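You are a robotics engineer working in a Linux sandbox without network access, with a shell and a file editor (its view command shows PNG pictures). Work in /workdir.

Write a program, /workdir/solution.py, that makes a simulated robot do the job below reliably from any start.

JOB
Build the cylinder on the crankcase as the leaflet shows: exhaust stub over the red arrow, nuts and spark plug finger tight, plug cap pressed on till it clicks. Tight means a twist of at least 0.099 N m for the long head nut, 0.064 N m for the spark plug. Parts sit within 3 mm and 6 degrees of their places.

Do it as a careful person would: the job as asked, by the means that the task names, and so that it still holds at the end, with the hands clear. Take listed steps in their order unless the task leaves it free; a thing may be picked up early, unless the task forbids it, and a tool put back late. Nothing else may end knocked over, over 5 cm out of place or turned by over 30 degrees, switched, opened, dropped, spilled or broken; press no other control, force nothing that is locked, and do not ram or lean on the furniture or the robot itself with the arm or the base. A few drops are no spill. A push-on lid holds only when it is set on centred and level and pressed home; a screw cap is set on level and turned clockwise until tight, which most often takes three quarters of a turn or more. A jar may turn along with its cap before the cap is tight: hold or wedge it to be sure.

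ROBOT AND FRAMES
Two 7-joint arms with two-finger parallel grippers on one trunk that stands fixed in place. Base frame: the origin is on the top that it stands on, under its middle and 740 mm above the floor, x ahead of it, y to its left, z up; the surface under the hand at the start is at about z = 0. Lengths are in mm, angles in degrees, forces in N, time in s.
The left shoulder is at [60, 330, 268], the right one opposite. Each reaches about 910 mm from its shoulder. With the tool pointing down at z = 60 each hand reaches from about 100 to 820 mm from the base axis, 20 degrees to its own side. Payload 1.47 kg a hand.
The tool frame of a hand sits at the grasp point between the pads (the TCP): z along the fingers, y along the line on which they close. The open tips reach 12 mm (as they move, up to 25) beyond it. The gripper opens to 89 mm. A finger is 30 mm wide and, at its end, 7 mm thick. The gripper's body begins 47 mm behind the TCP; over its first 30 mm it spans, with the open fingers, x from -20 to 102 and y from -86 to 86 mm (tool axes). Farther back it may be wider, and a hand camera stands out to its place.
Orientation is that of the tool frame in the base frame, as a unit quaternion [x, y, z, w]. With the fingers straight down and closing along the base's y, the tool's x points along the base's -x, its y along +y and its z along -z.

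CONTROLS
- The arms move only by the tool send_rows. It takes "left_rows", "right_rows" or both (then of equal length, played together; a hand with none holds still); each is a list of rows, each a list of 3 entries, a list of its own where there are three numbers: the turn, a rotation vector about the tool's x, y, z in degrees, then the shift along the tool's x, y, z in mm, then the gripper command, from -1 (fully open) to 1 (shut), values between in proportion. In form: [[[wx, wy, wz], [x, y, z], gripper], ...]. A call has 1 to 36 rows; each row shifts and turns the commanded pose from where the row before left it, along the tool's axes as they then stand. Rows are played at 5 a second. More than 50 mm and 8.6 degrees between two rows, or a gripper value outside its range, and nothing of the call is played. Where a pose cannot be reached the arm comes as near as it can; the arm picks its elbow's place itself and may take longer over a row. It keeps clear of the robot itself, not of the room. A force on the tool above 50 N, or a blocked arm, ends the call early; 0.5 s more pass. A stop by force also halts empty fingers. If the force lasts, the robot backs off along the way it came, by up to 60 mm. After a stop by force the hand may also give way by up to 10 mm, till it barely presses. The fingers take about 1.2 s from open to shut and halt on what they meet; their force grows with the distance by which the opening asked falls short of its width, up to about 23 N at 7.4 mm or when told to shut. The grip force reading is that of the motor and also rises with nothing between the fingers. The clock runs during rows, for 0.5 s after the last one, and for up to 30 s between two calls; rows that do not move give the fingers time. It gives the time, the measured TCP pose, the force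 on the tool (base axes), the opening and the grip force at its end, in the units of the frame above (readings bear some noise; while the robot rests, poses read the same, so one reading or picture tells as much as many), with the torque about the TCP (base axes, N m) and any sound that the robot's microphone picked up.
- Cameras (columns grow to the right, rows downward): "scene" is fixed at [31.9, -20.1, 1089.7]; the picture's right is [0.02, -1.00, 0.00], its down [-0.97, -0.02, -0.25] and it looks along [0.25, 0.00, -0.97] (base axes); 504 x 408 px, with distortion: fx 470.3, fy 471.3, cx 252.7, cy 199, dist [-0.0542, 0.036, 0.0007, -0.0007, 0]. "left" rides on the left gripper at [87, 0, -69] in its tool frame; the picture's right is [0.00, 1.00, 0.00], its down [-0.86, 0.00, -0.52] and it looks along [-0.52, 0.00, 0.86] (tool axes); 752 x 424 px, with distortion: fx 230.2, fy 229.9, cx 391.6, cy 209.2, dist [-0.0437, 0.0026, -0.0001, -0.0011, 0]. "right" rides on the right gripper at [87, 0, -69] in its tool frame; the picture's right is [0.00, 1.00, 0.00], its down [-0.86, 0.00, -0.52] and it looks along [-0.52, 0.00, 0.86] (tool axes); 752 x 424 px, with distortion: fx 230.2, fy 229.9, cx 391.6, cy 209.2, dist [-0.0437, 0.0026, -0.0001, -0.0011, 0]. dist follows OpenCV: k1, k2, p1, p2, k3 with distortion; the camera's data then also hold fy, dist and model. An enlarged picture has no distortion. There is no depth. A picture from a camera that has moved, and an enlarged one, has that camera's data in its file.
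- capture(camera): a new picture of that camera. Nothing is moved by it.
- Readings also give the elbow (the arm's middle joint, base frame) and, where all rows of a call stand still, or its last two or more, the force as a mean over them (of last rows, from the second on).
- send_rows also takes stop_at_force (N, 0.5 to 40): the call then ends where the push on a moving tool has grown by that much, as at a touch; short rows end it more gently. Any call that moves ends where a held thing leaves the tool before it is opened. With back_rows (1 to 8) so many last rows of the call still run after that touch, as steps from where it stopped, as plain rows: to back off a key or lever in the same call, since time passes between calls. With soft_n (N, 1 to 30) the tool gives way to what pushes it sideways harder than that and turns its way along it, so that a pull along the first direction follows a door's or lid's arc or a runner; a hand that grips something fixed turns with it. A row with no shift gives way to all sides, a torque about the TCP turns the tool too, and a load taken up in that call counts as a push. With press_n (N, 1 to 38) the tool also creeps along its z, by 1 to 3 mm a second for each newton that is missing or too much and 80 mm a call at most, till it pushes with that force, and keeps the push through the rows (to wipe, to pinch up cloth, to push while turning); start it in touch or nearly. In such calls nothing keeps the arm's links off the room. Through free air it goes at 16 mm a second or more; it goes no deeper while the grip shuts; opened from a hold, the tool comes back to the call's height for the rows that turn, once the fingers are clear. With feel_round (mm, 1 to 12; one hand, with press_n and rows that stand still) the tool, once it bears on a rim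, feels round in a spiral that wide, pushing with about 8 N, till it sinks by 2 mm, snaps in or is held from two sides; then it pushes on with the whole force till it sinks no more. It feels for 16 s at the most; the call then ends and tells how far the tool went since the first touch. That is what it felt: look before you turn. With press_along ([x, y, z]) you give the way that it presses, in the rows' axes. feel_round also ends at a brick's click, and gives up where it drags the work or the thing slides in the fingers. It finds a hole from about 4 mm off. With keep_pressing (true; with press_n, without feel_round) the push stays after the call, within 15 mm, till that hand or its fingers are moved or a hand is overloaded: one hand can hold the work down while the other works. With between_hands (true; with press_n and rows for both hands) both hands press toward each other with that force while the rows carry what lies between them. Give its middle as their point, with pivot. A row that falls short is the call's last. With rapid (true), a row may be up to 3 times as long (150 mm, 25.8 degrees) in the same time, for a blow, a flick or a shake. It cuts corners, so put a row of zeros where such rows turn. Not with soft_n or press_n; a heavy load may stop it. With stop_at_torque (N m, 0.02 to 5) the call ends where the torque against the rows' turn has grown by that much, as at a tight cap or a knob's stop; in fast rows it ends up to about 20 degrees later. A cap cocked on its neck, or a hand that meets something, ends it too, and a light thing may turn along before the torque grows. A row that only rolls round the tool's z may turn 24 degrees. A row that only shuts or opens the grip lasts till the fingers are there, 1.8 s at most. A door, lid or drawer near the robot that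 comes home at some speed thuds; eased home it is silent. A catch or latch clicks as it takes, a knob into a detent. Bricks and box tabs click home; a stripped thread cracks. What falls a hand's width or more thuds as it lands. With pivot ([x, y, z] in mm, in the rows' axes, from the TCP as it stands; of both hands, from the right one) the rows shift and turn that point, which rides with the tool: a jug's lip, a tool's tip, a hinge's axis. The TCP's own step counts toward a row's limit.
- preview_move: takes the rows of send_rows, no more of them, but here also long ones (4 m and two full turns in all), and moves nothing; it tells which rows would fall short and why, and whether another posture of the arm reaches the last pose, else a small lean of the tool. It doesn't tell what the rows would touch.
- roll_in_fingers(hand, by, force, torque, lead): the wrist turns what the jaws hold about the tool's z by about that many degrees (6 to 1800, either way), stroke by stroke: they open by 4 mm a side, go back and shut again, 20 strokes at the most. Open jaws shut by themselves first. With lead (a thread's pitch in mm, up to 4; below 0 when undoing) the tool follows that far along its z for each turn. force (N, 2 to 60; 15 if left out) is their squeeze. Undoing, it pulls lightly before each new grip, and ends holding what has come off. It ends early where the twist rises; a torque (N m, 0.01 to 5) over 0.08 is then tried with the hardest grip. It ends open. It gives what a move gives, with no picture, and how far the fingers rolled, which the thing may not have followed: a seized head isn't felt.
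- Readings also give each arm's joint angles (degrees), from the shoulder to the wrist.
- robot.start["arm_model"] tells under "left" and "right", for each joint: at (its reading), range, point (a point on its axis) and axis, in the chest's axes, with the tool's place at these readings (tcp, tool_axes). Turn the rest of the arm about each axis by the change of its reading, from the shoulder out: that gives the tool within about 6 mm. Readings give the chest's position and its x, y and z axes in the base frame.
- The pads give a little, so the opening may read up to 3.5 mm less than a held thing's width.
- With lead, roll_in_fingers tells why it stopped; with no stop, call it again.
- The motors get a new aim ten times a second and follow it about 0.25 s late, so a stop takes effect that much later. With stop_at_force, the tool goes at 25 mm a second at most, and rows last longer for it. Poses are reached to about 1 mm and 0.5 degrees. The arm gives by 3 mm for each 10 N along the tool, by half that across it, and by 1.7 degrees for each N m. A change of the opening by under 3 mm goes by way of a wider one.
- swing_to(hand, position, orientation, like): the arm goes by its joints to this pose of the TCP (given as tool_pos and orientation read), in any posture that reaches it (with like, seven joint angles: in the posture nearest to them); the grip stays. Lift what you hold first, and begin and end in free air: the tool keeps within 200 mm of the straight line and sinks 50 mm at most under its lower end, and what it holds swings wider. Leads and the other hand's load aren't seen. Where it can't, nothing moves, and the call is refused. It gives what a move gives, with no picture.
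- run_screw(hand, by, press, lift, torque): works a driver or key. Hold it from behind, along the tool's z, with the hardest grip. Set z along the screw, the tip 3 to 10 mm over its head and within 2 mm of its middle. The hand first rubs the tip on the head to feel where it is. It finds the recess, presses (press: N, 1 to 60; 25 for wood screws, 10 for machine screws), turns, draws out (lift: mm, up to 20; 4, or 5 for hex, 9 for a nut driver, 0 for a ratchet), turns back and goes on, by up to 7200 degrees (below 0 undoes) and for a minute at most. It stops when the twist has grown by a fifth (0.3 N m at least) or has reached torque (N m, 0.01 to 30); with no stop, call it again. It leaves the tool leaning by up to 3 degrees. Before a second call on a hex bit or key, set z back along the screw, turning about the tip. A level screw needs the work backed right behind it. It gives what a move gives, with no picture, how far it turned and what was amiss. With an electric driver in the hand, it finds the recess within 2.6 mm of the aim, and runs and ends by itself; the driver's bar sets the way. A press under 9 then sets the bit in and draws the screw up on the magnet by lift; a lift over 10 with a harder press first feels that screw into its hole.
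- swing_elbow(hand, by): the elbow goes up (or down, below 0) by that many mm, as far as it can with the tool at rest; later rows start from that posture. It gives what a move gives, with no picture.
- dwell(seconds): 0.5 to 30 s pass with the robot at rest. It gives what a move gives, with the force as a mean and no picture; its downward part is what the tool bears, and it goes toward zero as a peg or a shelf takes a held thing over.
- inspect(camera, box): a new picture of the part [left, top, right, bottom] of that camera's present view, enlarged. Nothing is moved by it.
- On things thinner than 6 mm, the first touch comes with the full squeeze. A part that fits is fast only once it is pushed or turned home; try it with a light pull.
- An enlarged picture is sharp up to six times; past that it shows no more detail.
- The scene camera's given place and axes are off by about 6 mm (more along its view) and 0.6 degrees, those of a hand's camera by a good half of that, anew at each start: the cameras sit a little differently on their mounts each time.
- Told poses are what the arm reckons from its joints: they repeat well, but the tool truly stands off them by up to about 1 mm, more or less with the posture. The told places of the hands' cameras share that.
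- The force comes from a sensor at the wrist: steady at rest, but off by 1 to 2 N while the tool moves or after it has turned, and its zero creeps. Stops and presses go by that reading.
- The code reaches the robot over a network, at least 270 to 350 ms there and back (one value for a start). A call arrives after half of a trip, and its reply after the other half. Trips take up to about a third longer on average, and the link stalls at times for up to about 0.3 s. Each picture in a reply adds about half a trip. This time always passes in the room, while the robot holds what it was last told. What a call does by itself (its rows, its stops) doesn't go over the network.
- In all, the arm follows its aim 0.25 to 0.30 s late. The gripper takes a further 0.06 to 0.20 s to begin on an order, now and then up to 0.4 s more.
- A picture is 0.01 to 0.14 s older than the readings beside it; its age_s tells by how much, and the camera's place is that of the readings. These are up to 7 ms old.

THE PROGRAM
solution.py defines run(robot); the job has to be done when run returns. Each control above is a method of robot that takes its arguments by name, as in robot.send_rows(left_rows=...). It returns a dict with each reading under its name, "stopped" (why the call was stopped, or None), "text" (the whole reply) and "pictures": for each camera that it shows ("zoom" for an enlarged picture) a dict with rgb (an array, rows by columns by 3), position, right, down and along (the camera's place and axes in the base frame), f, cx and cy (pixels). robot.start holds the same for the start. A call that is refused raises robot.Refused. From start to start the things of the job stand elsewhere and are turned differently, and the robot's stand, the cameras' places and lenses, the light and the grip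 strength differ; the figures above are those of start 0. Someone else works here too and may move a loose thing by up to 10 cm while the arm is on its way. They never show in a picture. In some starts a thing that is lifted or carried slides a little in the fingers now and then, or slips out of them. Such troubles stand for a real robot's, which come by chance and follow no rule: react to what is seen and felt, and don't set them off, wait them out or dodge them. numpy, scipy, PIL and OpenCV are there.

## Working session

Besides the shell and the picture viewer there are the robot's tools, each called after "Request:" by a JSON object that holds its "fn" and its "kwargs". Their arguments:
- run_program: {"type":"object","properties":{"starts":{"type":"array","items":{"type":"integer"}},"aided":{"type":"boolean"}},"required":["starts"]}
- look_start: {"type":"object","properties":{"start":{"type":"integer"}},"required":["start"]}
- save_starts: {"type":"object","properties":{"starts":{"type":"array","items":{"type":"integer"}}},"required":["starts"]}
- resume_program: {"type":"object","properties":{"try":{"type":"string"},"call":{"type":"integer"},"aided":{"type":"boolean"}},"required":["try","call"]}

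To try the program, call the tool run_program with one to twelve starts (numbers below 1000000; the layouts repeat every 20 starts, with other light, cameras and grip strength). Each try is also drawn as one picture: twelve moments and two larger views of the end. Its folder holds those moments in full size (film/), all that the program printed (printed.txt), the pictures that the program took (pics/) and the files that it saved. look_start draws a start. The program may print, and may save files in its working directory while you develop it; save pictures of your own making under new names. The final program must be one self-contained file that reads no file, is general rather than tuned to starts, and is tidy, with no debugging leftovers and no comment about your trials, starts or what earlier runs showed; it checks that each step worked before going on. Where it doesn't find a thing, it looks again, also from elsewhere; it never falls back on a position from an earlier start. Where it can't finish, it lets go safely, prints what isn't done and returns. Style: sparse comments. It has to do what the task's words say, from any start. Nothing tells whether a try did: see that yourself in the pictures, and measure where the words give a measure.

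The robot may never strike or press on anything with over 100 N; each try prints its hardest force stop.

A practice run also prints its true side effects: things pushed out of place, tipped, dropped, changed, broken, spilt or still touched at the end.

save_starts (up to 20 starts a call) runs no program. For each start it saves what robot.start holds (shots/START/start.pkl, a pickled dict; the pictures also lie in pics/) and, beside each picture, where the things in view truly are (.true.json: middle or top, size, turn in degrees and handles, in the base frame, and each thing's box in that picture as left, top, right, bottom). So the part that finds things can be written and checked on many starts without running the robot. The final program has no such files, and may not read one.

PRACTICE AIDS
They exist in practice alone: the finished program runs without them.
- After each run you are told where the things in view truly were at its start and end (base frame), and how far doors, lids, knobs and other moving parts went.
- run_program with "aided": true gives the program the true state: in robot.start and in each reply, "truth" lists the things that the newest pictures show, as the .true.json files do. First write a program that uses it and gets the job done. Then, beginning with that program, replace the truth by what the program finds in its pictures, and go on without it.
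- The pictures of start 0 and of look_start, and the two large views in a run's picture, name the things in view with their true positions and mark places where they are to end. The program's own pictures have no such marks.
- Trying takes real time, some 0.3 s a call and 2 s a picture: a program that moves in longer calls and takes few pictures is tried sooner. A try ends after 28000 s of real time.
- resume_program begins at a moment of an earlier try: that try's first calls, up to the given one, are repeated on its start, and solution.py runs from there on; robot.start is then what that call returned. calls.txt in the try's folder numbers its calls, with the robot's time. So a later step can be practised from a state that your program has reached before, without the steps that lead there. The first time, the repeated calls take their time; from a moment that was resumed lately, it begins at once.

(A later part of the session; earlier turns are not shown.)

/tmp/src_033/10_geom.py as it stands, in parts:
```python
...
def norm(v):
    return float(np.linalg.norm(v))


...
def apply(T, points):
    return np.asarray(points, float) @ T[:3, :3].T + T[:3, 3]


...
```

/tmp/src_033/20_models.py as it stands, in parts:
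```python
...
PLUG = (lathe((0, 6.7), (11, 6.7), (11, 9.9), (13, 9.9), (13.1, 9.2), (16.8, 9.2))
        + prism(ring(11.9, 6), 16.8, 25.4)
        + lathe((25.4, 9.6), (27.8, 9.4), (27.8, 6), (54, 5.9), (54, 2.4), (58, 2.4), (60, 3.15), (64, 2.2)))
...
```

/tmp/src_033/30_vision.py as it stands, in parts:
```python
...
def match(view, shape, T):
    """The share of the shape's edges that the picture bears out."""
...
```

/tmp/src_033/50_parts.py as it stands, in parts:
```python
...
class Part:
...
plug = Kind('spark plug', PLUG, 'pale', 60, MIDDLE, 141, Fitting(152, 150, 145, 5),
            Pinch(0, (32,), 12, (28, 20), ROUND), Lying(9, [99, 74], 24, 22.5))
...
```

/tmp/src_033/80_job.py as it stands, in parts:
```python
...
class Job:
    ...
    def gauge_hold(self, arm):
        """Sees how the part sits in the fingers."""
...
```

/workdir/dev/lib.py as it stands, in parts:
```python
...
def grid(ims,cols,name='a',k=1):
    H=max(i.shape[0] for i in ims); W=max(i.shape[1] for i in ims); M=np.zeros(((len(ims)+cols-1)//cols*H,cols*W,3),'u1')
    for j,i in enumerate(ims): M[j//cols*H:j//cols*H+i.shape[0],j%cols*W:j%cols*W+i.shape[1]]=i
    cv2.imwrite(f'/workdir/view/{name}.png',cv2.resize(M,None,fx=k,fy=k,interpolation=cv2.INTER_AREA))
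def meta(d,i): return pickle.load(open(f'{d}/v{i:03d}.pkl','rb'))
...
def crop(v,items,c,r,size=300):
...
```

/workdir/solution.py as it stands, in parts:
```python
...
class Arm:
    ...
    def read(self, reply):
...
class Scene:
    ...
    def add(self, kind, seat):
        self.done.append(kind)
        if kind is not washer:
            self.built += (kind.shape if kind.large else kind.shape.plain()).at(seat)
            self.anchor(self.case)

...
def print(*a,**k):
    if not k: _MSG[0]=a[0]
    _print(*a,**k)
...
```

```bash
cd /workdir && cat src/10_geom.py src/20_models.py
```

```text
"""Builds the cylinder on the crankcase with two arms and their hand cameras."""
from collections import namedtuple
from contextlib import suppress
from functools import cached_property, lru_cache
from itertools import product

import cv2
import numpy as np
from scipy.optimize import least_squares
from scipy.spatial.transform import Rotation

X, Y, Z = np.eye(3)


# Geometry. A pose is a 4 x 4 matrix; lengths are in mm, angles in degrees.

def unit(v):
    v = np.asarray(v, float)
    return v / np.maximum(np.linalg.norm(v, axis=-1, keepdims=True), 1e-9)


def norm(v):
    return float(np.linalg.norm(v))


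def wrap(angle, period=360):
    return (angle + period / 2) % period - period / 2


def ramp(value, none, full):
    return np.clip((value - none) / (full - none), 0, 1)


def best_of(found):
    return max(found, key=lambda pair: pair[0])


def pose(place=(0, 0, 0), turn=(0, 0, 0)):
    T = np.eye(4)
    T[:3, :3] = Rotation.from_rotvec(np.radians(turn)).as_matrix()
    T[:3, 3] = place
    return T


def spin(axis, angle):
    return pose(turn=axis * angle)


def placed(T, place):
    T = T.copy()
    T[:3, 3] = place
    return T


def shifted(T, by):
    return placed(T, T[:3, 3] + by)


def apply(T, points):
    return np.asarray(points, float) @ T[:3, :3].T + T[:3, 3]


def inv(T):
    return np.linalg.inv(T)


def turn_of(T):
    return Rotation.from_matrix(T[:3, :3]).as_rotvec(degrees=True)


def heading(v):
    return float(np.degrees(np.arctan2(v[1], v[0])))


def angle_between(a, b):
    return float(np.degrees(np.arccos(np.clip(unit(a) @ unit(b), -1, 1))))


def tilt_of(T):
    return angle_between(T[:3, 2], Z)


def pointed(T, axis=Z):
    """T, turned the shortest way until its z lies along the axis."""
    return placed(spin(unit(np.cross(T[:3, 2], axis)), angle_between(T[:3, 2], axis)) @ T, T[:3, 3])


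def apart(A, B):
    return norm((A - B)[:3, 3]), norm(turn_of(inv(A) @ B))


def near(A, B, distance, angle):
    return norm((A - B)[:3, 3]) < distance and apart(A, B)[1] < angle


def between(A, B, share):
    return placed(A @ pose(turn=turn_of(inv(A) @ B) * share), A[:3, 3] + (B - A)[:3, 3] * share)


def stepped(poses, step, turn):
    way = [poses[0]]
    for A, B in zip(poses, poses[1:]):
        count = int(max(np.divide(apart(A, B), (step, turn)))) + 1
        way += [between(A, B, (k + 1) / count) for k in range(count)]
    return way


def hand_down(place, facing, lean=0):
    """Tool pose with the camera on the side given by facing; lean lifts that side."""
    return pose(place) @ spin(Z, facing) @ spin(X, 180) @ spin(Y, lean)


def ring(radius, sides=32):
    a = np.arange(sides) * 2 * np.pi / sides
    return radius * np.c_[np.cos(a), np.sin(a)]


def lattice(*lines):
    return np.stack(np.meshgrid(*lines, indexing='ij'), -1).astype(float)


def oblong(hx, hy, corner=0):
    a = np.radians(np.linspace(0, 90, 6 if corner else 1))
    return np.vstack([np.c_[sx * (hx - corner) + corner * np.cos(a + k * np.pi / 2),
                            sy * (hy - corner) + corner * np.sin(a + k * np.pi / 2)]
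                      for k, (sx, sy) in enumerate(((1, 1), (-1, 1), (-1, -1), (1, -1)))])


class Shape:
    """Convex solids, and edges as rows of (start, end, normal, other normal)."""

    def __init__(self, solids=(), edges=np.zeros((0, 4, 3)), sharp=np.zeros(0, bool)):
        self.solids, self.edges, self.sharp = list(solids), edges, sharp
        self.samples = {}

    def __add__(self, other):
        return Shape(self.solids + other.solids, np.vstack([self.edges, other.edges]),
                     np.r_[self.sharp, other.sharp])

    def at(self, T):
        R = T[:3, :3].T
        solids = [(apply(T, corners), normals @ R, offsets + normals @ R @ T[:3, 3])
                  for corners, normals, offsets in self.solids]
        edges = self.edges @ R
        edges[:, :2] += T[:3, 3]
        return Shape(solids, edges, self.sharp)

    def copies(self, places):
        return sum((self.at(pose([x, y, 0])) for x, y in places), Shape())

    def plain(self):
        return Shape(self.solids)

    def corners(self):
        return np.vstack([solid[0] for solid in self.solids])

    def hides(self, points, eye):
        hidden = np.zeros(len(points), bool)
        rays = unit(eye - points)
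        length = np.linalg.norm(eye - points, axis=1)
        for _, normals, offsets in self.solids:
            slope = rays @ normals.T + 1e-9
            t = (offsets - 0.08 - points @ normals.T) / slope
            enter = np.where(slope < 0, t, 0).max(1).clip(0)
            hidden |= enter < np.minimum(np.where(slope > 0, t, 1e9).min(1), length)
        return hidden

    @cached_property
    def bounds(self):
        return np.array([[corners.min(0), corners.max(0)] for corners, _, _ in self.solids]).reshape(-1, 2, 3)

    def clearance(self, points, enough=15.0):
        low, high = self.bounds[:, 0] - enough, self.bounds[:, 1] + enough
        for k in np.flatnonzero(((low < points.max(0)) & (high > points.min(0))).all(1)):
            close = points[((points > low[k]) & (points < high[k])).all(1)]
            if len(close):
                _, normals, offsets = self.solids[k]
                enough = min(enough, (close @ normals.T - offsets).max(1).min())
        return enough

    def side_clearance(self, points, enough):
        """The room between the points and the walls of those solids that rise above them."""
        for top, (_, normals, offsets) in zip(self.bounds[:, 1, 2], self.solids):
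            low = points[points[:, 2] < top - 0.5]
            enough = (low @ normals[:-2].T - offsets[:-2]).max(1).min(initial=enough)
        return enough

    def tops(self, places):
        tops = np.zeros(len(places))
        for top, (_, normals, offsets) in zip(self.bounds[:, 1, 2], self.solids):
            inside = (np.c_[places, np.full(len(places), top - 0.01)] @ normals.T <= offsets).all(1)
            tops[inside] = np.maximum(tops[inside], top)
        return tops

    def outline(self, eye, step):
        """Points and tangents of the edges that show from eye."""
        if step not in self.samples:
            along = self.edges[:, 1] - self.edges[:, 0]
            ends = np.r_[0, np.cumsum(np.linalg.norm(along, axis=1))]
            s = np.arange(step / 2, ends[-1], step)
            k = np.searchsorted(ends, s) - 1
            tangents = unit(along)[k]
            self.samples[step] = k, self.edges[k, 0] + tangents * (s - ends[k])[:, None], tangents
        k, points, tangents = self.samples[step]
        front = np.einsum('ijk,ik->ij', self.edges[:, 2:], eye - self.edges[:, 0]) > 0
        shows = np.where(self.sharp, front.any(1), front[:, 0] != front[:, 1])[k]
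        shows[shows] = ~self.hides(points[shows], eye)
        return points[shows], tangents[shows]


def prism(section, low, high, taper=1.0, rim=True):
    n = len(section)
    a, b = np.c_[section, np.full(n, low)], np.c_[section * taper, np.full(n, high)]
    a2, b2 = np.roll(a, -1, 0), np.roll(b, -1, 0)
    side, up = unit(np.cross(a2 - a, b - a)), np.tile(Z, (n, 1))
    edges = np.vstack([np.stack([a, a2, side, -up], 1), np.stack([b, b2, side, up], 1),
                       np.stack([a, b, side, np.roll(side, 1, 0)], 1)])
    solid = np.vstack([a, b]), np.vstack([side, Z, -Z]), np.r_[(side * a).sum(1), high, -low]
    return Shape([solid], edges, np.repeat([rim, rim, n <= 6], n))


def box(x0, x1, y0, y1, z0, z1):
    return prism(np.array([[x1, y1], [x0, y1], [x0, y0], [x1, y0]], float), z0, z1)


def lathe(*profile):
    """A turned part from (height, radius) pairs; only its steps count as sharp."""
    shape = Shape()
    for k, ((z0, r0), (z1, r1)) in enumerate(zip(profile, profile[1:])):
        if z1 > z0:
            piece = prism(ring(r0), z0, z1, r1 / r0)
            piece.sharp[:32] = k == 0 or profile[k - 1][0] == z0
            piece.sharp[32:64] = k + 2 == len(profile) or profile[k + 2][0] == z1
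            shape += piece
    return shape


def drawn(loop, height, normal=Z, closed=True):
    a = np.c_[loop, np.full(len(loop), height)]
    n = np.tile(normal, (len(a), 1))
    edges = np.stack([a, np.roll(a, -1, 0), n, n], 1)[:len(a) - (not closed)]
    return Shape((), edges, np.ones(len(edges), bool))


# The things of the job. The crankcase's frame lies on the table, its arrow pointing along -x.

STUDS = np.array([[-29, 29], [29, -29], [29, 29], [-29, -29]], float)
BOARD_TOP, RAIL_TOP, PLATE_TOP, DECK, STUD_TOP = 10.0, 17.0, 20.0, 72.0, 176.0
ARROW = np.array([[-57, 15], [-70, 0], [-57, -15]], float)

PLATE = prism(oblong(72, 70), BOARD_TOP, PLATE_TOP) + drawn(ARROW, PLATE_TOP + 0.3)
STUD = lathe((DECK, 4), (STUD_TOP - 1.5, 4), (STUD_TOP, 2.6)) + prism(ring(4.1), 159.9, 160.1)
CASTING = (STUD.copies(STUDS)
           + prism(oblong(55, 46), PLATE_TOP, 30).plain()
           + prism(oblong(50, 40), 30, 64, np.array([0.8, 1])).plain()
           + box(-14, 14, -64, 64, 26, 52).plain()
           + prism(oblong(40, 40, 11), 64, DECK).plain() + drawn(oblong(40, 40, 11), DECK)
           + drawn(ring(23), DECK) + drawn(ring(6.2), DECK).copies(STUDS[:2])
           + lathe((DECK, 20), (103, 20), (107, 17)))
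CRANKCASE = PLATE + CASTING
WASHER_RESTS, GASKET_RESTS = [(-40, -130 - 55 * k) for k in range(4)], [(-17, 305), (110, 305)]
BOARD = (box(-88, 180, -390, 390, 0, BOARD_TOP) + box(-15, 15, -3.8, 3.8, 0, RAIL_TOP).copies(WASHER_RESTS)
         + box(-32, 32, -2.5, 2.5, 0, RAIL_TOP).copies([(0, 17), (0, -17)]).copies(GASKET_RESTS))
HOLDERS = (box(81, 111, -261, -231, 0, 23) + prism(ring(3.5, 8), 0, 16).copies([(95, -133), (95, -187)])
           + prism(ring(6, 8), 0, 21).copies([(95, -310)]))
LEAFLET = prism(np.array([[-2.0, 0], [200, 0], [149, 265], [-2, 5]]), -210, 210).at(spin(X, 90))
WALL_AND_BINS = box(435, 600, -900, 900, 0, 900) + box(-330, 210, -900, -560, 0, 110) + box(-115, 205, 475, 800, 0, 110)
TABLE = box(-300, 1000, -1000, 1000, -100, 0)
MAST = box(-40, 76, -29, 29, 78, 104) + prism(ring(53, 12), 0, 80) + box(-75, 10, -18, 18, 100, 900)
COLUMN = lathe((0, 60), (16, 66), (32, 73), (90, 74), (130, 56), (270, 56), (300, 76), (650, 76)).at(pose(6 * X))
ROBOT = MAST + (prism(ring(66), 0, 14) + COLUMN).copies([(60, 330), (60, -330)])


def eared_ring():
    a = np.radians(np.linspace(-90, 90, 13))
    b = np.radians(np.linspace(16.9, 73.1, 8))
    quarter = np.vstack([np.c_[41 + 9 * np.cos(a), 9 * np.sin(a)], 31 * np.c_[np.cos(b), np.sin(b)]])
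    return np.vstack([quarter @ spin(Z, -45 - 90 * k)[:2, :2] for k in range(4)])


def bore(radius, low, high):
    return drawn(ring(radius), high) + drawn(ring(radius), low, -Z)


def head_fins():
    half = Shape()
    for y, x0, x1 in ((4, 18, 42.5), (-4, 18, 42.5), (11.7, 15.3, 42.5), (-11.7, 15.3, 42.5),
                      (20, -21, 21), (27.4, -19, 19), (35, -20, 20), (42, -26.5, 26.5)):
        half += box(x0, x1, y - 1, y + 1, 11.7, 23).plain()
        half += drawn(oblong((x1 - x0) / 2, 1) + [(x0 + x1) / 2, y], 23)
    return half + half.at(spin(Z, 180))


DOWEL = lathe((0.1, 5.2), (13.9, 5.2)) + bore(4.4, 0, 14)
WASHER = lathe((0, 8), (1.6, 8)).plain() + bore(8, 0, 1.6) + bore(4.3, 0, 1.6)
NUT = prism(ring(7.2, 6), 0.1, 19.9) + bore(3.7, 0, 20)
PLUG = (lathe((0, 6.7), (11, 6.7), (11, 9.9), (13, 9.9), (13.1, 9.2), (16.8, 9.2))
        + prism(ring(11.9, 6), 16.8, 25.4)
        + lathe((25.4, 9.6), (27.8, 9.4), (27.8, 6), (54, 5.9), (54, 2.4), (58, 2.4), (60, 3.15), (64, 2.2)))
CAP = (lathe((0, 10.4), (11.9, 10.4), (12.3, 9.5), (12.3, 9.5), (39.6, 9.5), (41.5, 10.3), (47.4, 9.5),
             (50.5, 6.5), (50.5, 6.5), (55.6, 6.5)) + drawn(ring(3.4), 55.6))
BASE_GASKET = (prism(oblong(40, 40, 11), 0, 1).plain() + drawn(oblong(40, 40, 11), 1)
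               + drawn(ring(23), 1) + drawn(ring(6.2), 1).copies(STUDS))
HEAD_GASKET = ((prism(ring(31), 0, 1) + prism(ring(9), 0, 1).copies(STUDS)).plain()
               + drawn(eared_ring(), 1) + drawn(ring(20.8), 1) + drawn(ring(4.7), 1).copies(STUDS))
STUB = lathe((42, 14), (52, 14), (52, 16), (60, 16)) + drawn(ring(10.8), 60)
STUB = STUB.at(pose([0, 0, 25.4], -90 * Y))
FINS = ((prism(oblong(40, 40, 12.5), 0, 42, 45 / 40) + prism(oblong(45, 45, 14), 42, 66)).plain()
        + drawn(oblong(44.8, 44.8, 14), 66) + drawn(ring(20.3), 66) + drawn(ring(27), 66)
        + (drawn(ring(5.9), 66) + drawn(ring(8.1), 66)).copies(STUDS))
BARREL = FINS + STUB
HEAD = (prism(oblong(43.7, 43.7, 13.7), 0, 11.7) + drawn(ring(7.5), 11.7) + head_fins()
        + (prism(ring(9.8), 11.7, 24) + drawn(ring(4.5), 24)).copies(STUDS))
```

```bash
cd /workdir && cat src/30_vision.py; python3 dev/build.py; python3 - <<'E'
import ast,re,collections
s=open('/workdir/solution.py').read(); t=ast.parse(s)
load=collections.Counter(); store=set()
for n in ast.walk(t):
    if isinstance(n,ast.Name): (load.update([n.id]) if isinstance(n.ctx,ast.Load) else store.add(n.id))
    elif isinstance(n,ast.Attribute): (load.update([n.attr]) if isinstance(n.ctx,ast.Load) else store.add(n.attr))
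    elif isinstance(n,(ast.FunctionDef,ast.ClassDef)): store.add(n.name)
    elif isinstance(n,ast.alias): store.add(n.asname or n.name)
print('never loaded',[x for x in store if not load[x]])
for f in ast.walk(t):
    if isinstance(f,ast.FunctionDef):
        L={n.id for n in ast.walk(f) if isinstance(n,ast.Name) and isinstance(n.ctx,ast.Load)}
        S={n.id for n in ast.walk(f) if isinstance(n,ast.Name) and isinstance(n.ctx,ast.Store)}|{a.arg for a in f.args.args}
        u=S-L-{'_','self'}
        if u: print(f.name,u)
print(max(map(len,s.split('\n'))))
E
```

```text
# Pictures, and fitting shapes to their edges.

class View:
    def __init__(self, picture, mount, cover, balance):
        self.rgb, self.balance = picture['rgb'].astype(np.float32), balance
        self.f, self.centre = picture['f'], np.array([picture['cx'], picture['cy']])
        self.told = camera_pose(picture)
        self.camera = self.told @ mount
        self.cover = cover
        self.soft = cv2.GaussianBlur(np.sqrt(self.rgb + 12) * 20, (0, 0), 0.9)
        self.layers = {}

    @property
    def eye(self):
        return self.camera[:3, 3]

    def project(self, points):
        local = (points - self.eye) @ self.camera[:3, :3]
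        return self.f * local[..., :2] / np.maximum(local[..., 2:], 1) + self.centre

    def ray(self, pixels):
        flat = (np.asarray(pixels, float) - self.centre) / self.f
        return unit(flat @ self.camera[:3, :2].T + self.camera[:3, 2])

    def on_level(self, pixels, height):
        ray = self.ray(pixels)
        return self.eye + ray * (height - self.eye[2]) / np.minimum(ray[..., 2:], -0.01)

    def scale(self, point):
        return self.f / max((point - self.eye) @ self.camera[:3, 2], 1)

    def holds(self, pixels, margin=4):
        return ((pixels > margin) & (pixels < np.array(self.rgb.shape[1::-1]) - margin)).all(-1)

    @cached_property
    def cues(self):
        r, g, b = cv2.GaussianBlur(np.float32(self.rgb * self.balance + 3), (0, 0), 0.8).transpose(2, 0, 1)
        usual_r, usual_b = (cv2.medianBlur(np.uint8(c.clip(1, 255)), 61) for c in (r, b))
        glare = ramp(self.rgb[..., 1], 225, 245) * ramp(self.rgb[..., 1] - self.rgb[..., 2], 30, 50)
        return {'red': ramp(g / r, 0.6, 0.45) * ramp(b / g, 0.6, 0.75) * ramp(r, 25, 45),
                'copper': ramp(g / r, 0.68, 0.6) * ramp(b / g, 0.78, 0.68) * ramp(r, 60, 100),
                'brass': (ramp((b - 1.5 * g) / r, -0.755, -0.855) * ramp(g / r, 1.1, 1.0)
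                          * ramp(b / g, 0.85, 0.7) * ramp(r, 25, 45)).clip(glare),
                'green': ramp(g / r, 1.0, 1.12) * ramp(g, 20, 35),
                'dark': ramp(np.maximum(r, g) / usual_r, 0.65, 0.4),
                'pale': ramp(b / r, 0.65, 0.8) * ramp(g / r, 1.25, 1.1) * ramp(b / usual_b, 1.15, 1.5),
                'paper': b / 255}

    def mask(self, shape, margin=0):
        mask = np.zeros(self.rgb.shape[:2], np.uint8)
        for corners, _, _ in shape.solids:
            if ((corners - self.eye) @ self.camera[:3, 2]).min() > 5:
                cv2.fillConvexPoly(mask, cv2.convexHull(np.int32(self.project(corners).round())), 1)
        return cv2.dilate(mask, np.ones((2 * int(margin) + 1,) * 2, np.uint8)) > 0

    def spots(self, cue, size, height, known):
        """Places at that height where a patch of the cue stands alone, the clearest first."""
        grid = lattice(np.arange(0, 680, 2), np.arange(-640, 640, 2), [height])[:, :, 0]
        pixels = self.project(grid)
        plan = sample(self.cues[cue] * ~self.mask(known + self.cover, 3), pixels) * self.holds(pixels)
        sigma = size / 6
        patch, around = (cv2.GaussianBlur(plan, (0, 0), sigma * k) for k in (1, 2.5))
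        response = patch - (1.8 if size < 50 else 1.1) * around
        window = np.ones((2 * int(2 * sigma) + 1,) * 2)
        peaks = (response == cv2.dilate(response, window)) & (response > 0.015)
        return grid[peaks][np.argsort(-response[peaks])]

    @cached_property
    def directions(self):
        """Edge directions as doubled angles, of even strength."""
        gy, gx = np.gradient(self.soft, axis=(0, 1))
        xx, yy, xy = (gx * gx).sum(2), (gy * gy).sum(2), (gx * gy).sum(2)
        return cv2.GaussianBlur(np.dstack([xx - yy, 2 * xy]) / (xx + yy + 30)[..., None], (0, 0), 1)

    def support(self, pixels, across, spread):
        """How clear an edge of the right direction lies within spread of each pixel."""
        spread = max(1, round(spread))
        if spread not in self.layers:
            disc = cv2.getStructuringElement(cv2.MORPH_ELLIPSE, (2 * spread - 1,) * 2)
            layers = [np.float32(ramp(self.directions @ way, 0.25, 0.85)) for way in ring(1, 8)]
            self.layers[spread] = np.stack([cv2.GaussianBlur(cv2.dilate(layer, disc), (0, 0), 0.3 + spread / 3)
                                            for layer in layers])
        layer = np.round(np.arctan2(across[:, 1], across[:, 0]) * 8 / np.pi).astype(int) % 8
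        inside = self.holds(pixels, 1)
        column, row = np.moveaxis(np.int32(pixels + 0.5), -1, 0) * inside
        return self.layers[spread][layer, row, column] * inside

    def outline(self, shape, T):
        step = 2.0 ** round(np.log2(5 / self.scale(T[:3, 3])))
        points, tangents = shape.outline(apply(inv(T), self.eye), step)
        points, tangents = apply(T, points), tangents @ T[:3, :3].T
        seen_length = np.linalg.norm(np.cross(tangents, unit(points - self.eye)), axis=1).cumsum()
        even = np.diff(np.floor(seen_length), prepend=0) > 0
        points, tangents = points[even], tangents[even]
        shows = self.holds(self.project(points))
        shows[shows] = ~self.cover.hides(points[shows], self.eye)
        points, tangents = points[shows], tangents[shows]
        pixels = self.project(points)
        along = unit(self.project(points + 0.1 * tangents) - pixels)
        return points, pixels, along, along[:, ::-1] * [1, -1], shows.sum() / max(len(shows), 1)

    def edge_offsets(self, pixels, along, across, reach):
        """For each pixel, the way across to the likeliest edge, and whether there is one."""
        s = np.arange(-reach - 2, reach + 3)
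        grid = pixels[:, None] + across[:, None] * s[:, None]
        strip = sum(sample(self.soft, grid + along[:, None] * t) for t in (-2, -1, 0, 1, 2)) / 5
        slope = np.linalg.norm(strip[:, 2:] - strip[:, :-2], axis=2) / 2
        before, here, after = slope[:, :-2], slope[:, 1:-1], slope[:, 2:]
        peak = (here >= before) & (here > after) & (here > 2.5)
        merit = peak * here / (here + 10) * np.exp(-(s[2:-2] / reach) ** 2)
        best = np.arange(len(pixels)), merit.argmax(1)
        bend = np.minimum(before + after - 2 * here, -1e-6)[best]
        return s[2:-2][best[1]] + np.clip((before - after)[best] / (2 * bend), -1, 1), peak[best]


def camera_pose(picture):
    T = pose(picture['position'])
    axes = np.array([picture['right'], picture['down'], picture['along']]).T
    T[:3, :3] = Rotation.from_matrix(axes).as_matrix()
    return T


def white_balance(rgb):
    r, g, b = rgb.transpose(2, 0, 1)
    wood = (b < 0.75 * r) & (b > 0.45 * g) & (g > 0.65 * r) & (g < r)
    return np.array([150, 118, 78]) / np.median(rgb[wood], 0) if wood.any() else np.ones(3)


def sample(image, pixels):
    return cv2.remap(image, pixels.astype(np.float32), None, cv2.INTER_LINEAR,
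                     borderMode=cv2.BORDER_REPLICATE)


FLAT = (50, 50, 0.001, 0.001, 0.001, 30)
UPRIGHT = (50, 50, 50, 0.001, 0.001, 30)
FREE = (50, 50, 50, 30, 30, 30)


def refine(view, shape, T, slack=FLAT, reach=2.5, axes=np.eye(3), prior=None):
    """Fits the pose to edges within reach; slack is its freedom along and about the axes."""
    prior = T if prior is None else prior
    stiffness = np.kron(np.eye(2), axes.T) / np.array(slack)[:, None]
    widest = max(3, reach * view.scale(T[:3, 3]))
    for width in np.r_[np.geomspace(widest, 3, 6), 3]:
        points, pixels, along, across, _ = view.outline(shape, T)
        if len(points) < 10:
            break
        offsets, found = view.edge_offsets(pixels, along, across, int(width))
        edge = pixels + across * offsets[:, None]
        plane = unit(np.cross(view.ray(edge), view.ray(edge + along)))
        plane *= view.f / np.linalg.norm(points - view.eye, axis=1)[:, None]
        local = apply(inv(T), points)
        for spread in (width, width / 2, width / 4):
            points = apply(T, local)
            miss = ((points - view.eye) * plane).sum(1)
            weight = found / np.sqrt(1 + (miss / spread) ** 2) / (1 + width / 2)
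            J = np.c_[plane, np.radians(np.cross(points - T[:3, 3], plane))]
            drift = np.r_[(T - prior)[:3, 3], turn_of(T @ inv(prior))]
            step = -np.linalg.lstsq(np.vstack([J * weight[:, None], stiffness]),
                                    np.r_[miss * weight, stiffness @ drift], rcond=None)[0]
            T = placed(pose(turn=step[3:]) @ T, T[:3, 3] + step[:3])
    return T


def match(view, shape, T):
    """The share of the shape's edges that the picture bears out."""
    points, pixels, along, across, shown = view.outline(shape, T)
    if len(points) < 15:
        return 0.0
    offsets, found = view.edge_offsets(pixels, along, across, 4)
    c, s = sample(view.directions, pixels[None])[0].T
    aligned = c * (across[:, 0] ** 2 - across[:, 1] ** 2) + 2 * s * across.prod(1) > 0.7 * np.hypot(c, s)
    close = np.abs(offsets) < 1.0 + 0.08 * view.scale(T[:3, 3])
    return float((found & close & aligned).mean() * min(1, shown / 0.3))


def sweep(view, shape, T, span, step, axes=(X, Y)):
    """The best place for the shape on a grid round T, with its score."""
    points, _, _, across, shown = view.outline(shape, T)
    if len(points) < 10:
        return 0.0, T
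    keep = np.unique(np.linspace(0, len(points) - 1, 250).astype(int))
    points, across = points[keep], across[keep]
    line = np.arange(-int(span / step), int(span / step) + 1) * step
    moves = (line[:, None, None] * axes[0] + line[None, :, None] * axes[1]).reshape(-1, 3)
    support = view.support(view.project(points + moves[:, None]), across, 0.6 * step * view.scale(T[:3, 3]))
    score = support.mean(1) * min(1, shown / 0.3)
    return float(score.max()), shifted(T, moves[score.argmax()])


def locate(view, shape, guesses, span, step, slack=FLAT, tries=3):
    swept = sorted((sweep(view, shape, T, span, step) for T in guesses), key=lambda found: -found[0])
    fits = [refine(view, shape, T, slack, 1.5 * step) for _, T in swept[:tries]]
    return best_of((match(view, shape, T), T) for T in fits)


def crossing(views, points):
    """Where the views' lines of sight to their points meet."""
    rays = [unit(point - view.eye) for view, point in zip(views, points)]
    across = [np.eye(3) - np.outer(ray, ray) for ray in rays]
    return np.linalg.solve(sum(across), sum(A @ view.eye for A, view in zip(across, views)))


def find_leaflet(views, case):
    """The pose of the middle of the leaflet's lower edge, from its pale margin."""
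    slope = np.array([0.5, 0, 0.866])
    rim = [(y * Y, slope) for y in range(-200, 201, 10)]
    rim += [(side * 210 * Y + up * slope, -side * Y) for side in (1, -1) for up in range(4, 50, 5)]
    inside, outside = (np.array([7 * Z + point + way * inward for point, inward in rim]) for way in (3, -4))

    def contrast(T):
        total = 0
        for view in views:
            pixels = view.project(apply(T, [inside, outside]))
            paper, table = sample(view.cues['paper'], pixels)
            total += np.clip(paper - table, -0.2, 0.2) @ view.holds(pixels).all(0)
        return total

    T = pose(case[:3, 3] + 230 * X)
    for lines in ((range(-110, 120, 4), [0], range(-12, 13, 2)), ([0], range(-250, 251, 4), [0]),
                  (range(-4, 5, 2), range(-6, 7, 3), np.arange(-1.5, 2, 0.5))):
        tries = [T @ pose([x, y, 0], Z * yaw) for x, y, yaw in lattice(*lines).reshape(-1, 3)]
        T = max(tries, key=contrast)
    return T


def reconcile(views, fits):
    """The camera's seat on its mount and the crankcase's pose that make the fits agree."""
    marks = np.vstack([np.c_[STUDS, np.full(4, STUD_TOP)], np.c_[2 * STUDS, np.full(4, PLATE_TOP)]])
    seen = [apply(inv(view.camera) @ T, marks) for view, T in zip(views, fits)]

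    def unpack(x):
        return pose(x[:3], x[3:6]), pose([x[6], x[7], 0], Z * x[8])

    def misses(x):
        mount, case = unpack(x)
        gaps = [apply(view.told @ mount, local) - apply(case, marks + 0.9 * Z) for view, local in zip(views, seen)]
        return np.r_[np.ravel(gaps), x[:3] / 8, x[3:6]]

    result = least_squares(misses, np.r_[np.zeros(6), fits[0][:2, 3], heading(fits[0][:3, 0])])
    return *unpack(result.x), np.abs(result.fun[:-6]).max()


def calibrate(views, case):
    def redness(T):
        arrow = apply(T, [[[*ARROW.mean(0), PLATE_TOP]]])
        return sum(sample(view.cues['red'], view.project(arrow)).item() for view in views)

    for span, step, depths in (16, 2, range(-8, 9, 4)), (4, 1, (-3, 0, 3)), (2, 0.5, (-1.5, 0, 1.5)):
        guesses = [shifted(case, Z * depth) for depth in depths]
        mount, case, miss = reconcile(views, [locate(view, CRANKCASE, guesses, span, step, FREE)[1] for view in views])
        for view in views:
            view.camera = view.told @ mount
        case = max((case @ spin(Z, yaw) for yaw in range(0, 360, 90)), key=redness)
    return mount, case, miss
1909 lines
never loaded ['_', '__add__', 'run', '__init__']
find_crankcase {'score'}
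120
```

```bash
cd /workdir && grep -H "slipped\|left the tool\|leaves the tool\|held thing" runs/*/out.txt | sed 's/runs.//; s/.out.txt//' | cut -c1-210 | head -40; grep -l thud runs/0[23]*/out.txt | wc -l; for r in 027 032 033; do grep -H " hold " runs/${r}_start*/out.txt | python3 -c "
import sys,re,numpy as np
for l in sys.stdin:
    g=re.findall(r'\[([-\d. ]+)\]',l)
    d,t=[np.array(x.split(),float) for x in g[1:3]]
    if np.abs(d).max()>2.2 or np.abs(t[:2]).max()>5: print(l[5:17],l.split(':')[1][:125])
"; done
```

```text
014_start13:[185 401s] RECOVER Trouble('the washer slipped from the fingers')
014_start7:[203 441s] RECOVER Trouble('the washer slipped from the fingers')
020_start61:[115 317s]   > send_rows {} ['stopped in row 7 (right hand): the held thing left the tool'] [427.5, 77.4, 267.7] [0.2, 0.5, 2.4] 0.0
020_start61:[115 317s] RECOVER Trouble('the right arm did not get there (stopped in row 7 (right hand): the held thing left the tool; the commanded pose is now the measured one)') [427.5  77.4 267.7] y-180 t179
020_start72:[458 1317s]   > send_rows {} ['heard: thud', 'stopped in row 14 (right hand): the held thing left the tool'] [319.7, -74.9, 254.2] [0.6, -0.3, 0.4] 0.0
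020_start72:[458 1317s] RECOVER Trouble('the right arm did not get there (stopped in row 14 (right hand): the held thing left the tool; the commanded pose is now the measured one)') [319.7 -74.9 254.2] y15 t179
020_start76:[354 806s] RECOVER Trouble('the nut slipped from the fingers') [ 258.  -191.   112.7] y-1 t180.0 0.0 [ 39.5  28.   33.9 104.5 -19.1  53.2  80.5]
020_start76:[546 1574s]   > send_rows {'stop_at_force': 3} ['stopped in row 9 (right hand): the held thing left the tool'] [348.3, 218.4, 88.9] [0.0, -0.1, 0.2] 0.0
020_start76:[546 1574s] RECOVER Trouble('the plug cap slipped from the fingers') [348.3 218.4  88.9] y30 t119.9 az30 0.0 [  91.7   30.8  -24.5  115.7 -112.4   28.4  149. ]
021_start82:[64 151s]   > send_rows {'press_n': 3, 'press_along': [-0.003732409422135906, -0.002459633832253373, 0.9999900096107546]} ['stopped in row 1 (right hand): the held thing left the tool'] [566.7, -362
021_start82:[74 177s]   > send_rows {'press_n': 3, 'press_along': [0.0005002376128661114, -0.0019369200370175832, 0.9999979990495484]} ['stopped in row 1 (right hand): the held thing left the tool'] [580.1, -35
021_start84:[58 130s]   > send_rows {'press_n': 3, 'press_along': [0.0019322684831992762, -0.000520611197545919, 0.9999979976492402]} ['stopped in row 1 (left hand): the held thing left the tool'] [553.8, 450.7
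021_start84:[68 156s]   > send_rows {'press_n': 3, 'press_along': [0.001735955044957041, 0.000990832798962822, 0.9999980023532281]} ['stopped in row 1 (left hand): the held thing left the tool'] [562.4, 464.4, 
021_start86:[55 118s]   > send_rows {'press_n': 3, 'press_along': [8.00233668231138e-06, -0.002828826017197022, 0.9999959988316591]} ['stopped in row 1 (right hand): the held thing left the tool'] [341.5, 226.1
021_start86:[71 159s]   > send_rows {'press_n': 3, 'press_along': [0.003999984000064002, -0.0, 0.9999920000320003]} ['stopped in row 1 (left hand): the held thing left the tool'] [383.9, 223.5, 36.2] [0.1, -0.1
021_start86:[81 183s]   > send_rows {'press_n': 3, 'press_along': [0.0, -0.0, 0.9999999999999998]} ['stopped in row 1 (left hand): the held thing left the tool'] [382.6, 231.4, 35.8] [1.1, 0.0, 0.6] 2.3
022_start102:[56 124s]   > send_rows {} ['stopped in row 1 (right hand): the held thing left the tool'] [561.9, -331.1, 24.1] [-8.6, 5.8, 17.7] 42.0
022_start102:[67 153s]   > send_rows {} ['stopped in row 1 (right hand): the held thing left the tool'] [585.5, -374.3, 25.8] [0.1, -0.1, 0.1] 0.0
022_start104:[53 108s]   > send_rows {} ['stopped in row 1 (left hand): the held thing left the tool'] [410.4, 394.7, 42.6] [0.0, 0.1, 0.0] 0.0
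022_start104:[63 131s]   > send_rows {} ['stopped in row 1 (left hand): the held thing left the tool'] [432.9, 394.4, 42.9] [-0.3, -0.3, 0.4] 0.0
022_start105:[57 124s]   > send_rows {} ['stopped in row 1 (right hand): the held thing left the tool'] [548.7, -335.2, 26.1] [0.6, -0.1, 0.1] 0.0
022_start105:[68 152s]   > send_rows {} ['stopped in row 1 (right hand): the held thing left the tool'] [546.5, -353.5, 25.5] [0.4, 0.3, 0.1] 0.0
022_start105:[90 208s]   > send_rows {} ['stopped in row 1 (right hand): the held thing left the tool'] [559.2, -389.5, 25.9] [0.2, 0.2, 0.4] 0.0
022_start110:[68 159s]   > send_rows {} ['stopped in row 1 (left hand): the held thing left the tool'] [554.5, 382.6, 26.0] [0.4, 0.2, -0.3] 0.0
022_start110:[79 189s]   > send_rows {} ['stopped in row 1 (left hand): the held thing left the tool'] [576.1, 380.7, 25.8] [0.2, -0.2, 0.2] 0.0
022_start110:[90 218s]   > send_rows {} ['stopped in row 1 (left hand): the held thing left the tool'] [575.6, 393.2, 25.3] [-0.1, 0.4, 0.9] 0.0
023_start108:[45 91s]   > send_rows {} ['stopped in row 4 (left hand): the held thing left the tool'] [505.1, 321.0, 19.7] [-0.1, -0.1, 0.1] 77.0
023_start108:[57 111s]   > send_rows {} ['stopped in row 4 (left hand): the held thing left the tool'] [504.3, 323.3, 18.8] [0.1, -0.2, 0.1] 75.5
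023_start122:[61 127s]   > send_rows {} ['stopped in row 5 (left hand): the held thing left the tool'] [413.4, -7.2, 38.9] [0.0, -0.4, -0.2] 5.6
023_start130:[18 47s]   > send_rows {} ['stopped in row 10 (left hand): the held thing left the tool'] [556.5, 370.3, 106.5] [-0.2, 0.6, -0.4] 4.4
023_start130:<run_path>.Trouble: the left arm did not get there (stopped in row 10 (left hand): the held thing left the tool; the commanded pose is now the measured one)
023_start151:[39 85s]   > send_rows {} ['stopped in row 4 (left hand): the held thing left the tool'] [556.4, 368.8, 25.1] [-0.1, 0.3, 0.4] 58.0
023_start151:[62 125s]   > send_rows {} ['stopped in row 3 (left hand): the held thing left the tool'] [590.6, 369.2, 48.1] [1.4, 0.1, 3.8] 2.5
023_start151:[62 125s] the left arm did not get there (stopped in row 3 (left hand): the held thing left the tool; the commanded pose is now the measured one)
024_start162:[94 252s]   > send_rows {} ['stopped in row 3 (right hand): the held thing left the tool'] [186.5, 147.6, 46.3] [0.1, 0.9, 0.8] 8.8
024_start162:[94 252s] RECOVER the right arm did not get there (stopped in row 3 (right hand): the held thing left the tool; the commanded pose is now the measured one) [186.5 147.6  46.3] y90 t134.8 az90 8.8 [
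024_start162:[117 312s]   > send_rows {} ['stopped in row 3 (left hand): the held thing left the tool'] [190.1, 164.9, 41.8] [1.1, -0.5, 0.7] 8.8
024_start162:[117 312s] RECOVER the left arm did not get there (stopped in row 3 (left hand): the held thing left the tool; the commanded pose is now the measured one) [190.1 164.9  41.8] y-135 t134.7 az-134 8.
024_start162:[164 444s]   > send_rows {'stop_at_force': 15} ['stopped in row 3 (left hand): the held thing left the tool'] [194.2, 67.6, 33.7] [-0.4, -0.5, 0.5] 9.2
024_start163:[122 348s]   > send_rows {} ['stopped in row 4 (left hand): the held thing left the tool'] [494.1, 29.3, 53.6] [0.6, 0.7, 0.0] 9.2
22
027_start221 [234 579s]  hold v56 [42. 81. 80. 80. 80.] [ 1.7  0.5 -3.2] [ 0.  -3.2  0. ] 15.6 TRUE d[ 0.5  0.  -0.6] y-18 t3 0.3s

027_start223 [46 99s]  hold v23 [80. 84.] [2.5 0.1 0. ] [ 0.  0. -0.] 10.9 TRUE d[ 1.2 -0.7  0.4] y73 t0 0.1s

027_start223 [141 340s]  hold v42 [17. 16. 89. 89. 89.] [ 2.9  0.1 -0. ] [ 0.  -0.5 -0. ] 16.0 TRUE d[ 0.4  0.1 -0. ] y15 t0 0.2s

027_start223 [169 408s]  hold v48 [19. 13. 87. 87. 86.] [ 2.7  0.1 -0.1] [ 0.  -0.4 -0. ] 16.0 TRUE d[ 0.7  0.2 -0.3] y15 t1 0.4s

027_start227 [313 851s]  hold v72 [31. 71. 81. 72. 43.] [-2.7  0.4  0.2] [ 0.   0.2 -0.3] 13.2 TRUE d[-2.2  0.9  0.1] y-134 t0 0.3s

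027_start227 [362 1044s]  hold v77 [29. 33. 79. 78. 79.] [-2.5  0.4  0.3] [-0.1  0.2 -1. ] 13.2 TRUE d[-2.4  0.6  0.6] y-136 t180 0.3s

027_start228 [443 1314s]  hold v89 [38. 51. 48. 42. 38.] [ 5.1  0.6 -4.4] [-0.1 -1.9  1. ] 12.1 TRUE d[-1.9 -3.3 -4.2] y-120 t1 0.5s

027_start235 [366 1146s]  hold v73 [20. 18. 55. 59. 33.] [1.1 0.2 4.7] [-0.2  2.7  2.6] 11.6 TRUE d[ 1.  -0.4  0.5] y-76 t2 0.4s

027_start237 [314 763s]  hold v78 [36. 48. 87. 89. 87.] [ 0.  -0.4 -2.5] [-0.  -0.6 -0. ] 15.1 TRUE d[-0.3  0.3 -0.1] y11 t1 0.3s

032_start280 [294 770s]  hold v71 [39. 50. 93. 93. 92.] [-3.2  0.2  0.7] [ 0.1 -0.1 -1.4] 12.9 TRUE d[-0.4  0.6  0.5] y-60 t0 0.4s

032_start282 [170 398s]  hold v46 [19. 20. 94. 94. 94.] [2.6 0.6 0.3] [ 0.  -0.1  0. ] 16.1 TRUE d[ 0.4 -0.6 -0.7] y15 t1 0.2s

032_start282 [387 1296s]  hold v82 [40. 58. 58. 49. 48.] [ 3.7  0.2 -1.2] [-0.  -0.6  1.9] 12.0 TRUE d[ 0.2 -2.1 -1.9] y-151 t0 0.4s

032_start285 [58 129s]  hold v27 [78. 82.] [-2.3  0.8 -0. ] [0. 0. 0.] 10.9 TRUE d[-1.7 -0.2  0.3] y115 t1 0.1s

032_start285 [374 1058s]  hold v79 [50. 80. 80. 55. 46.] [-2.3  0.8  0.5] [ 0.   0.5 -1.5] 12.8 TRUE d[-1.3  0.1  1.1] y-75 t0 0.4s

032_start286 [184 460s]  hold v48 [16. 15. 91. 91. 91.] [ 2.4  0.2 -0.1] [ 0.  -0.2  0. ] 16.0 TRUE d[ 1.4 -1.  -0.4] y15 t0 0.2s

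032_start286 [443 1464s]  hold v110 [32. 34. 59. 51. 46.] [ 2.8 -0.2 -0.5] [0.  0.1 1.8] 12.0 TRUE d[ 0.9 -0.8 -0.5] y45 t0 0.5s

032_start288 [334 991s]  hold v76 [25. 40. 83. 83. 83.] [-3.  -0.1  0.9] [ 0.1  0.8 -0.7] 12.8 TRUE d[-1.   1.3  0.9] y165 t0 0.3s

032_start289 [100 227s]  hold v39 [41. 77. 78. 40. 21.] [ 2.8 -0.2  0. ] [-0.1 -0.6  0.1] 30.1 TRUE d[ 1.6  0.1 -0.1] y0 t0 0.3s

032_start290 [221 482s]  hold v57 [35. 65. 90. 89. 89.] [-0.5  0.7 -2.5] [ 0.  -1.6  0. ] 14.8 TRUE d[ 0.3 -0.6  0.3] y38 t2 0.3s

033_start301 [380 1128s]  hold v83 [44. 54. 51. 45. 46.] [ 2.7  0.9 -4. ] [-0.1 -2.4  1.3] 12.2 TRUE d[-0.3 -4.4 -2.9] y-60 t0 0.4s

033_start301 [385 1153s]  hold v84 [42. 47. 46. 54. 41.] [-2.1  0.5  3.1] [-0.1  0.7  0.7] 11.8 TRUE d[-0.1 -1.8 -0.7] y-63 t1 0.5s

033_start307 [303 843s]  hold v77 [30. 35. 81. 82. 82.] [-2.4  0.7  0.3] [-0.   0.2  0. ] 13.3 TRUE d[-1.  -0.8  0.4] y-135 t0 0.3s

033_start307 [370 1050s]  hold v84 [35. 32. 77. 77. 77.] [-3.1  0.7  0.5] [-0.   0.3  0.5] 12.8 TRUE d[-0.2 -0.6  0.6] y-121 t180 0.4s

033_start307 [439 1262s]  hold v90 [31. 37. 45. 47. 46.] [-3.8  0.7  3.2] [-0.1  6.3  1.1] 11.9 TRUE d[1.3 0.7 3.4] y149 t0 0.5s
```

```bash
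cd /workdir && grep -n " == \|RECOVER" runs/020_start61/out.txt | cut -c1-110 | head -12; grep -A12 "115 317s\] RECOVER" runs/020_start61/out.txt | cut -c1-150; cat dev/lib.py | cut -c1-200; for r in 027 032 033; do for d in runs/${r}_start*; do awk -v d=${d#runs/} '/ == /{k=$4} / hold /{if(k=="spark") print d,$0}' $d/out.txt; done; done | sed 's/\[[0-9]* [0-9]*s\]  hold//; s/_start/ /' | cut -c1-130 > /tmp/plugs.txt; wc -l /tmp/plugs.txt
```

```text
28:[37 71s] == dowel real 141
38:[51 135s] == dowel real 290
43:[55 155s] RECOVER Trouble('the fingers missed the dowel') [ 260.8 -426.    38.8] y-45 t159.9 az136 0.0 [ -2
61:[82 238s] == base gasket real 466
71:[102 286s] == barrel real 528
81:[115 317s] RECOVER Trouble('the right arm did not get there (stopped in row 7 (right hand): the held thing 
91:[132 358s] == head gasket real 652
102:[151 413s] == head real 766
111:[171 459s] == washer real 847
122:[190 511s] == washer real 990
131:[204 539s] == washer real 1049
139:[219 569s] == washer real 1094
[115 317s] RECOVER Trouble('the right arm did not get there (stopped in row 7 (right hand): the held thing left the tool; the commanded pose is now th
[119 325s]  rec barrel v41 [440.   60.   56.2] 0.77 [433.7  57.7  10. ] y180 t0.0 TRUE d[ 1.3  0.4 -0. ] y-180 t0 0.4s
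[119 325s] scan v40 missing [] 0.5s
[119 325s]  plan right fit 4.91 [433.6  27.7  78.7] y-0 t180.0 open 42 -> [299.4 -30.1 141.7] y-180 t180.0 0.1s
[121 332s]  rec barrel v42 [433.7  57.7  43. ] 0.79 [434.7  57.4  10. ] y180 t0.0 TRUE d[ 0.3  0.6 -0. ] y-180 t0 0.3s
[121 332s]  plan right fit 4.31 [434.6  27.4  78.7] y-0 t180.0 open 42 -> [299.4 -30.1 141.7] y-180 t180.0 0.0s
[125 341s]  grasped 30.0 [0.6 0.  0.4] [ 29.8  16.4  14.8 114.3  -5.1  50.4  47.3]
[127 346s]  hold v43 [77. 77.] [ 0.9 -0.5  0.2] [-0.   0.3 -0.1] 30.0 TRUE d[0.9 0.2 0.4] y0 t1 0.1s
[129 354s]  lowered [-0.1 -0.5 73.3] y0 t0.3 [  37.2   -9.4   14.2  141.9    2.7   47.3 -130.7]
[132 358s]  check v44 True 0.77 [ 0.1 -0.   0.6] y0 t0.2 TRUE d[1.6 0.1 0. ] y0 t0
[132 358s] == head gasket real 652
[132 358s]  plan left fit 15.28 [409.6 245.9  32.9] y0 t180.0 open 74 -> [300.5 -59.1 154.9] y0 t180.0 0.1s
[137 375s]  plan left fit 1.28 [409.6 245.9  32.9] y0 t180.0 open 74 -> [300.5 -59.1 154.9] y0 t180.0 0.1s
import glob, pickle, sys, json, time
for f in sorted(glob.glob('/workdir/src/*.py')): exec(compile(open(f).read(),f,'exec'))
np.set_printoptions(precision=2,suppress=True,linewidth=170)
def overlay(view,items,name=None,k=1,flip=False):
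    im=cv2.resize(view.rgb.astype('u1')[:,:,::-1],None,fx=k,fy=k,interpolation=cv2.INTER_CUBIC).copy()
    for shape,T in items:
        pts,px,al,ac,_=view.outline(shape,T)
        if len(px)==0: continue
        off,fo=view.edge_offsets(px,al,ac,4)
        for p,o,f in zip(px,off,fo):
            cv2.circle(im,tuple(int(v) for v in ((p+.5)*k-.5)*16),12,(0,255,0) if f and abs(o)<1.3 else (255,0,255),-1,cv2.LINE_AA,4)
    if flip: im=im[::-1,::-1]
    if name: cv2.imwrite(f'/workdir/view/{name}.png',im)
    return im
def ps(T): return f'{T[:3,3]} yaw {heading(T[:3,0]):.1f} tilt {tilt_of(T):.1f}'
def last(start=None):
    return sorted(glob.glob('/workdir/runs/*' if start is None else f'/workdir/runs/*_start{start}'))[-1]
def load(d,i):
    p=pickle.load(open(f'{d}/v{i:03d}.pkl','rb')); T=p['told']
    v=View(dict(rgb=cv2.imdecode(p['png'],1),f=p['f'],cx=p['centre'][0],cy=p['centre'][1],position=T[:3,3],right=T[:3,0],down=T[:3,1],along=T[:3,2]),p['mount'],hand_shape(round(p['gap'])).at(p['tool']
    v.tool,v.case,v.gap,v.side,v.id=p['tool'],p['case'],p['gap'],p['side'],i
    return v
def grid(ims,cols,name='a',k=1):
    H=max(i.shape[0] for i in ims); W=max(i.shape[1] for i in ims); M=np.zeros(((len(ims)+cols-1)//cols*H,cols*W,3),'u1')
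    for j,i in enumerate(ims): M[j//cols*H:j//cols*H+i.shape[0],j%cols*W:j%cols*W+i.shape[1]]=i
    cv2.imwrite(f'/workdir/view/{name}.png',cv2.resize(M,None,fx=k,fy=k,interpolation=cv2.INTER_AREA))
def meta(d,i): return pickle.load(open(f'{d}/v{i:03d}.pkl','rb'))
def ids(d): return [int(f[-7:-4]) for f in sorted(glob.glob(d+'/v???.pkl'))]
KN={'barrel':barrel,'copper':head_gasket,'green base':base_gasket,'cylinder head':head,'washer':washer,'dowel':dowel,'nut':nut,'cap':cap,'spark':plug}
def kind_of(t): return next((k for n,k in KN.items() if n in t['name']),None)
def true_case(tr):
    g=[t for t in tr if 'green base' in t['name']][0]['centre']; return pose([g[0]+17,g[1]-305,0])
def crop(v,items,c,r,size=300):
    p=v.project(np.asarray(c,float)); h=r*v.scale(np.asarray(c,float)); k=size/(2*h); M=np.array([[k,0,size/2-k*p[0]],[0,k,size/2-k*p[1]]])
    im=cv2.warpAffine(v.rgb.astype('u1')[:,:,::-1],M,(size,size),flags=cv2.INTER_CUBIC)
    for shape,T in items:
        pts,px,al,ac,_=v.outline(shape,T)
        if len(px)==0: continue
        off,fo=v.edge_offsets(px,al,ac,4)
        for q,o,f in zip(px*k+M[:,2],off,fo):
            cv2.circle(im,tuple(int(x) for x in q*16),18,(0,255,0) if f and abs(o)<1.3 else (255,0,255),-1,cv2.LINE_AA,4)
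    return im
39 /tmp/plugs.txt
```

```bash
cd /workdir && cat > dev/plugs.py <<'E'
exec(open('/workdir/dev/lib.py').read())
cases=[]
for l in open('/tmp/plugs.txt'):
    r,s,v=l.split()[:3]; d=f'runs/{r}_start{s}'; i=int(v[1:]); m=meta(d,i); view=load(d,i)
    t=[t for t in m['truth'] if 'spark' in t['name']]
    cases.append((s,i,view,m,np.array(t[0]['centre']) if t else None))
class A: pass
def gauge(view,m,kind=plug):
    a=A(); a.tool=m['tool']; a.held=m['held'].copy(); a.load=Part(kind,None); a.check_hold=lambda:None; a.look=lambda *x:view
    Job.gauge_hold(None,a); return a.tool@a.held
if __name__=='__main__':
    ims=[]; E=[]
    for s,i,view,m,c in cases:
        T=gauge(view,m); R=m['tool'][:3,:3]
        e=(c-apply(T,plug.middle))@R; e0=(c-apply(m['tool']@m['held'],plug.middle))@R; E.append(np.r_[e,e0])
        if norm(e)>2.2 or norm(e0)>2.5: print(s,i,'fit',e,'prior',e0,round(match(view,PLUG,T),2))
        if (s,i) in(('301',83),('307',90),('228',89),('282',82)):
            ims+=[crop(view,[],apply(T,plug.middle),38,400),crop(view,[(PLUG,T)],apply(T,plug.middle),38,400)]
    print(np.mean(E,0),np.std(E,0)); grid(ims,4,'a')
E
python3 dev/plugs.py
```

```text
227 84 fit [-3.18 -1.46  1.38] prior [-4.22 -1.43  0.17] 0.59
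228 89 fit [-3.28  1.89  4.19] prior [ 1.81  2.48 -0.24] 0.51
228 90 fit [-3.72  1.49  4.13] prior [-3.43  1.48  4.15] 0.46
228 91 fit [-3.45  1.24  4.84] prior [-3.37  1.28  4.84] 0.5
235 73 fit [ 0.42  0.96 -0.47] prior [1.51 1.14 4.26] 0.59
239 85 fit [-1.72  0.1  -0.06] prior [-2.44  0.58 -0.05] 0.45
282 82 fit [-0.91  1.91  1.86] prior [2.77 2.15 0.68] 0.58
286 110 fit [0.39 1.21 0.46] prior [3.2  1.04 0.  ] 0.59
288 79 fit [-1.63 -0.89 -0.01] prior [-2.81 -1.18 -0.45] 0.62
292 84 fit [-1.96 -1.12  1.3 ] prior [-2.79 -1.33 -0.2 ] 0.64
301 83 fit [-3.98  1.99  2.93] prior [-1.24  2.93 -1.04] 0.54
301 84 fit [-1.67  0.81  0.67] prior [-3.77  1.31  3.72] 0.54
303 83 fit [ 0.69 -1.04  0.27] prior [ 2.46 -1.32  0.26] 0.41
306 87 fit [-0.07  1.5  -0.06] prior [ 1.37  2.09 -0.06] 0.58
307 90 fit [ 1.51  0.03 -3.41] prior [-2.31  0.68 -0.24] 0.47
[-0.71  0.2   0.42 -0.26  0.38  0.33] [1.34 0.99 1.46 1.96 1.28 1.38]
```

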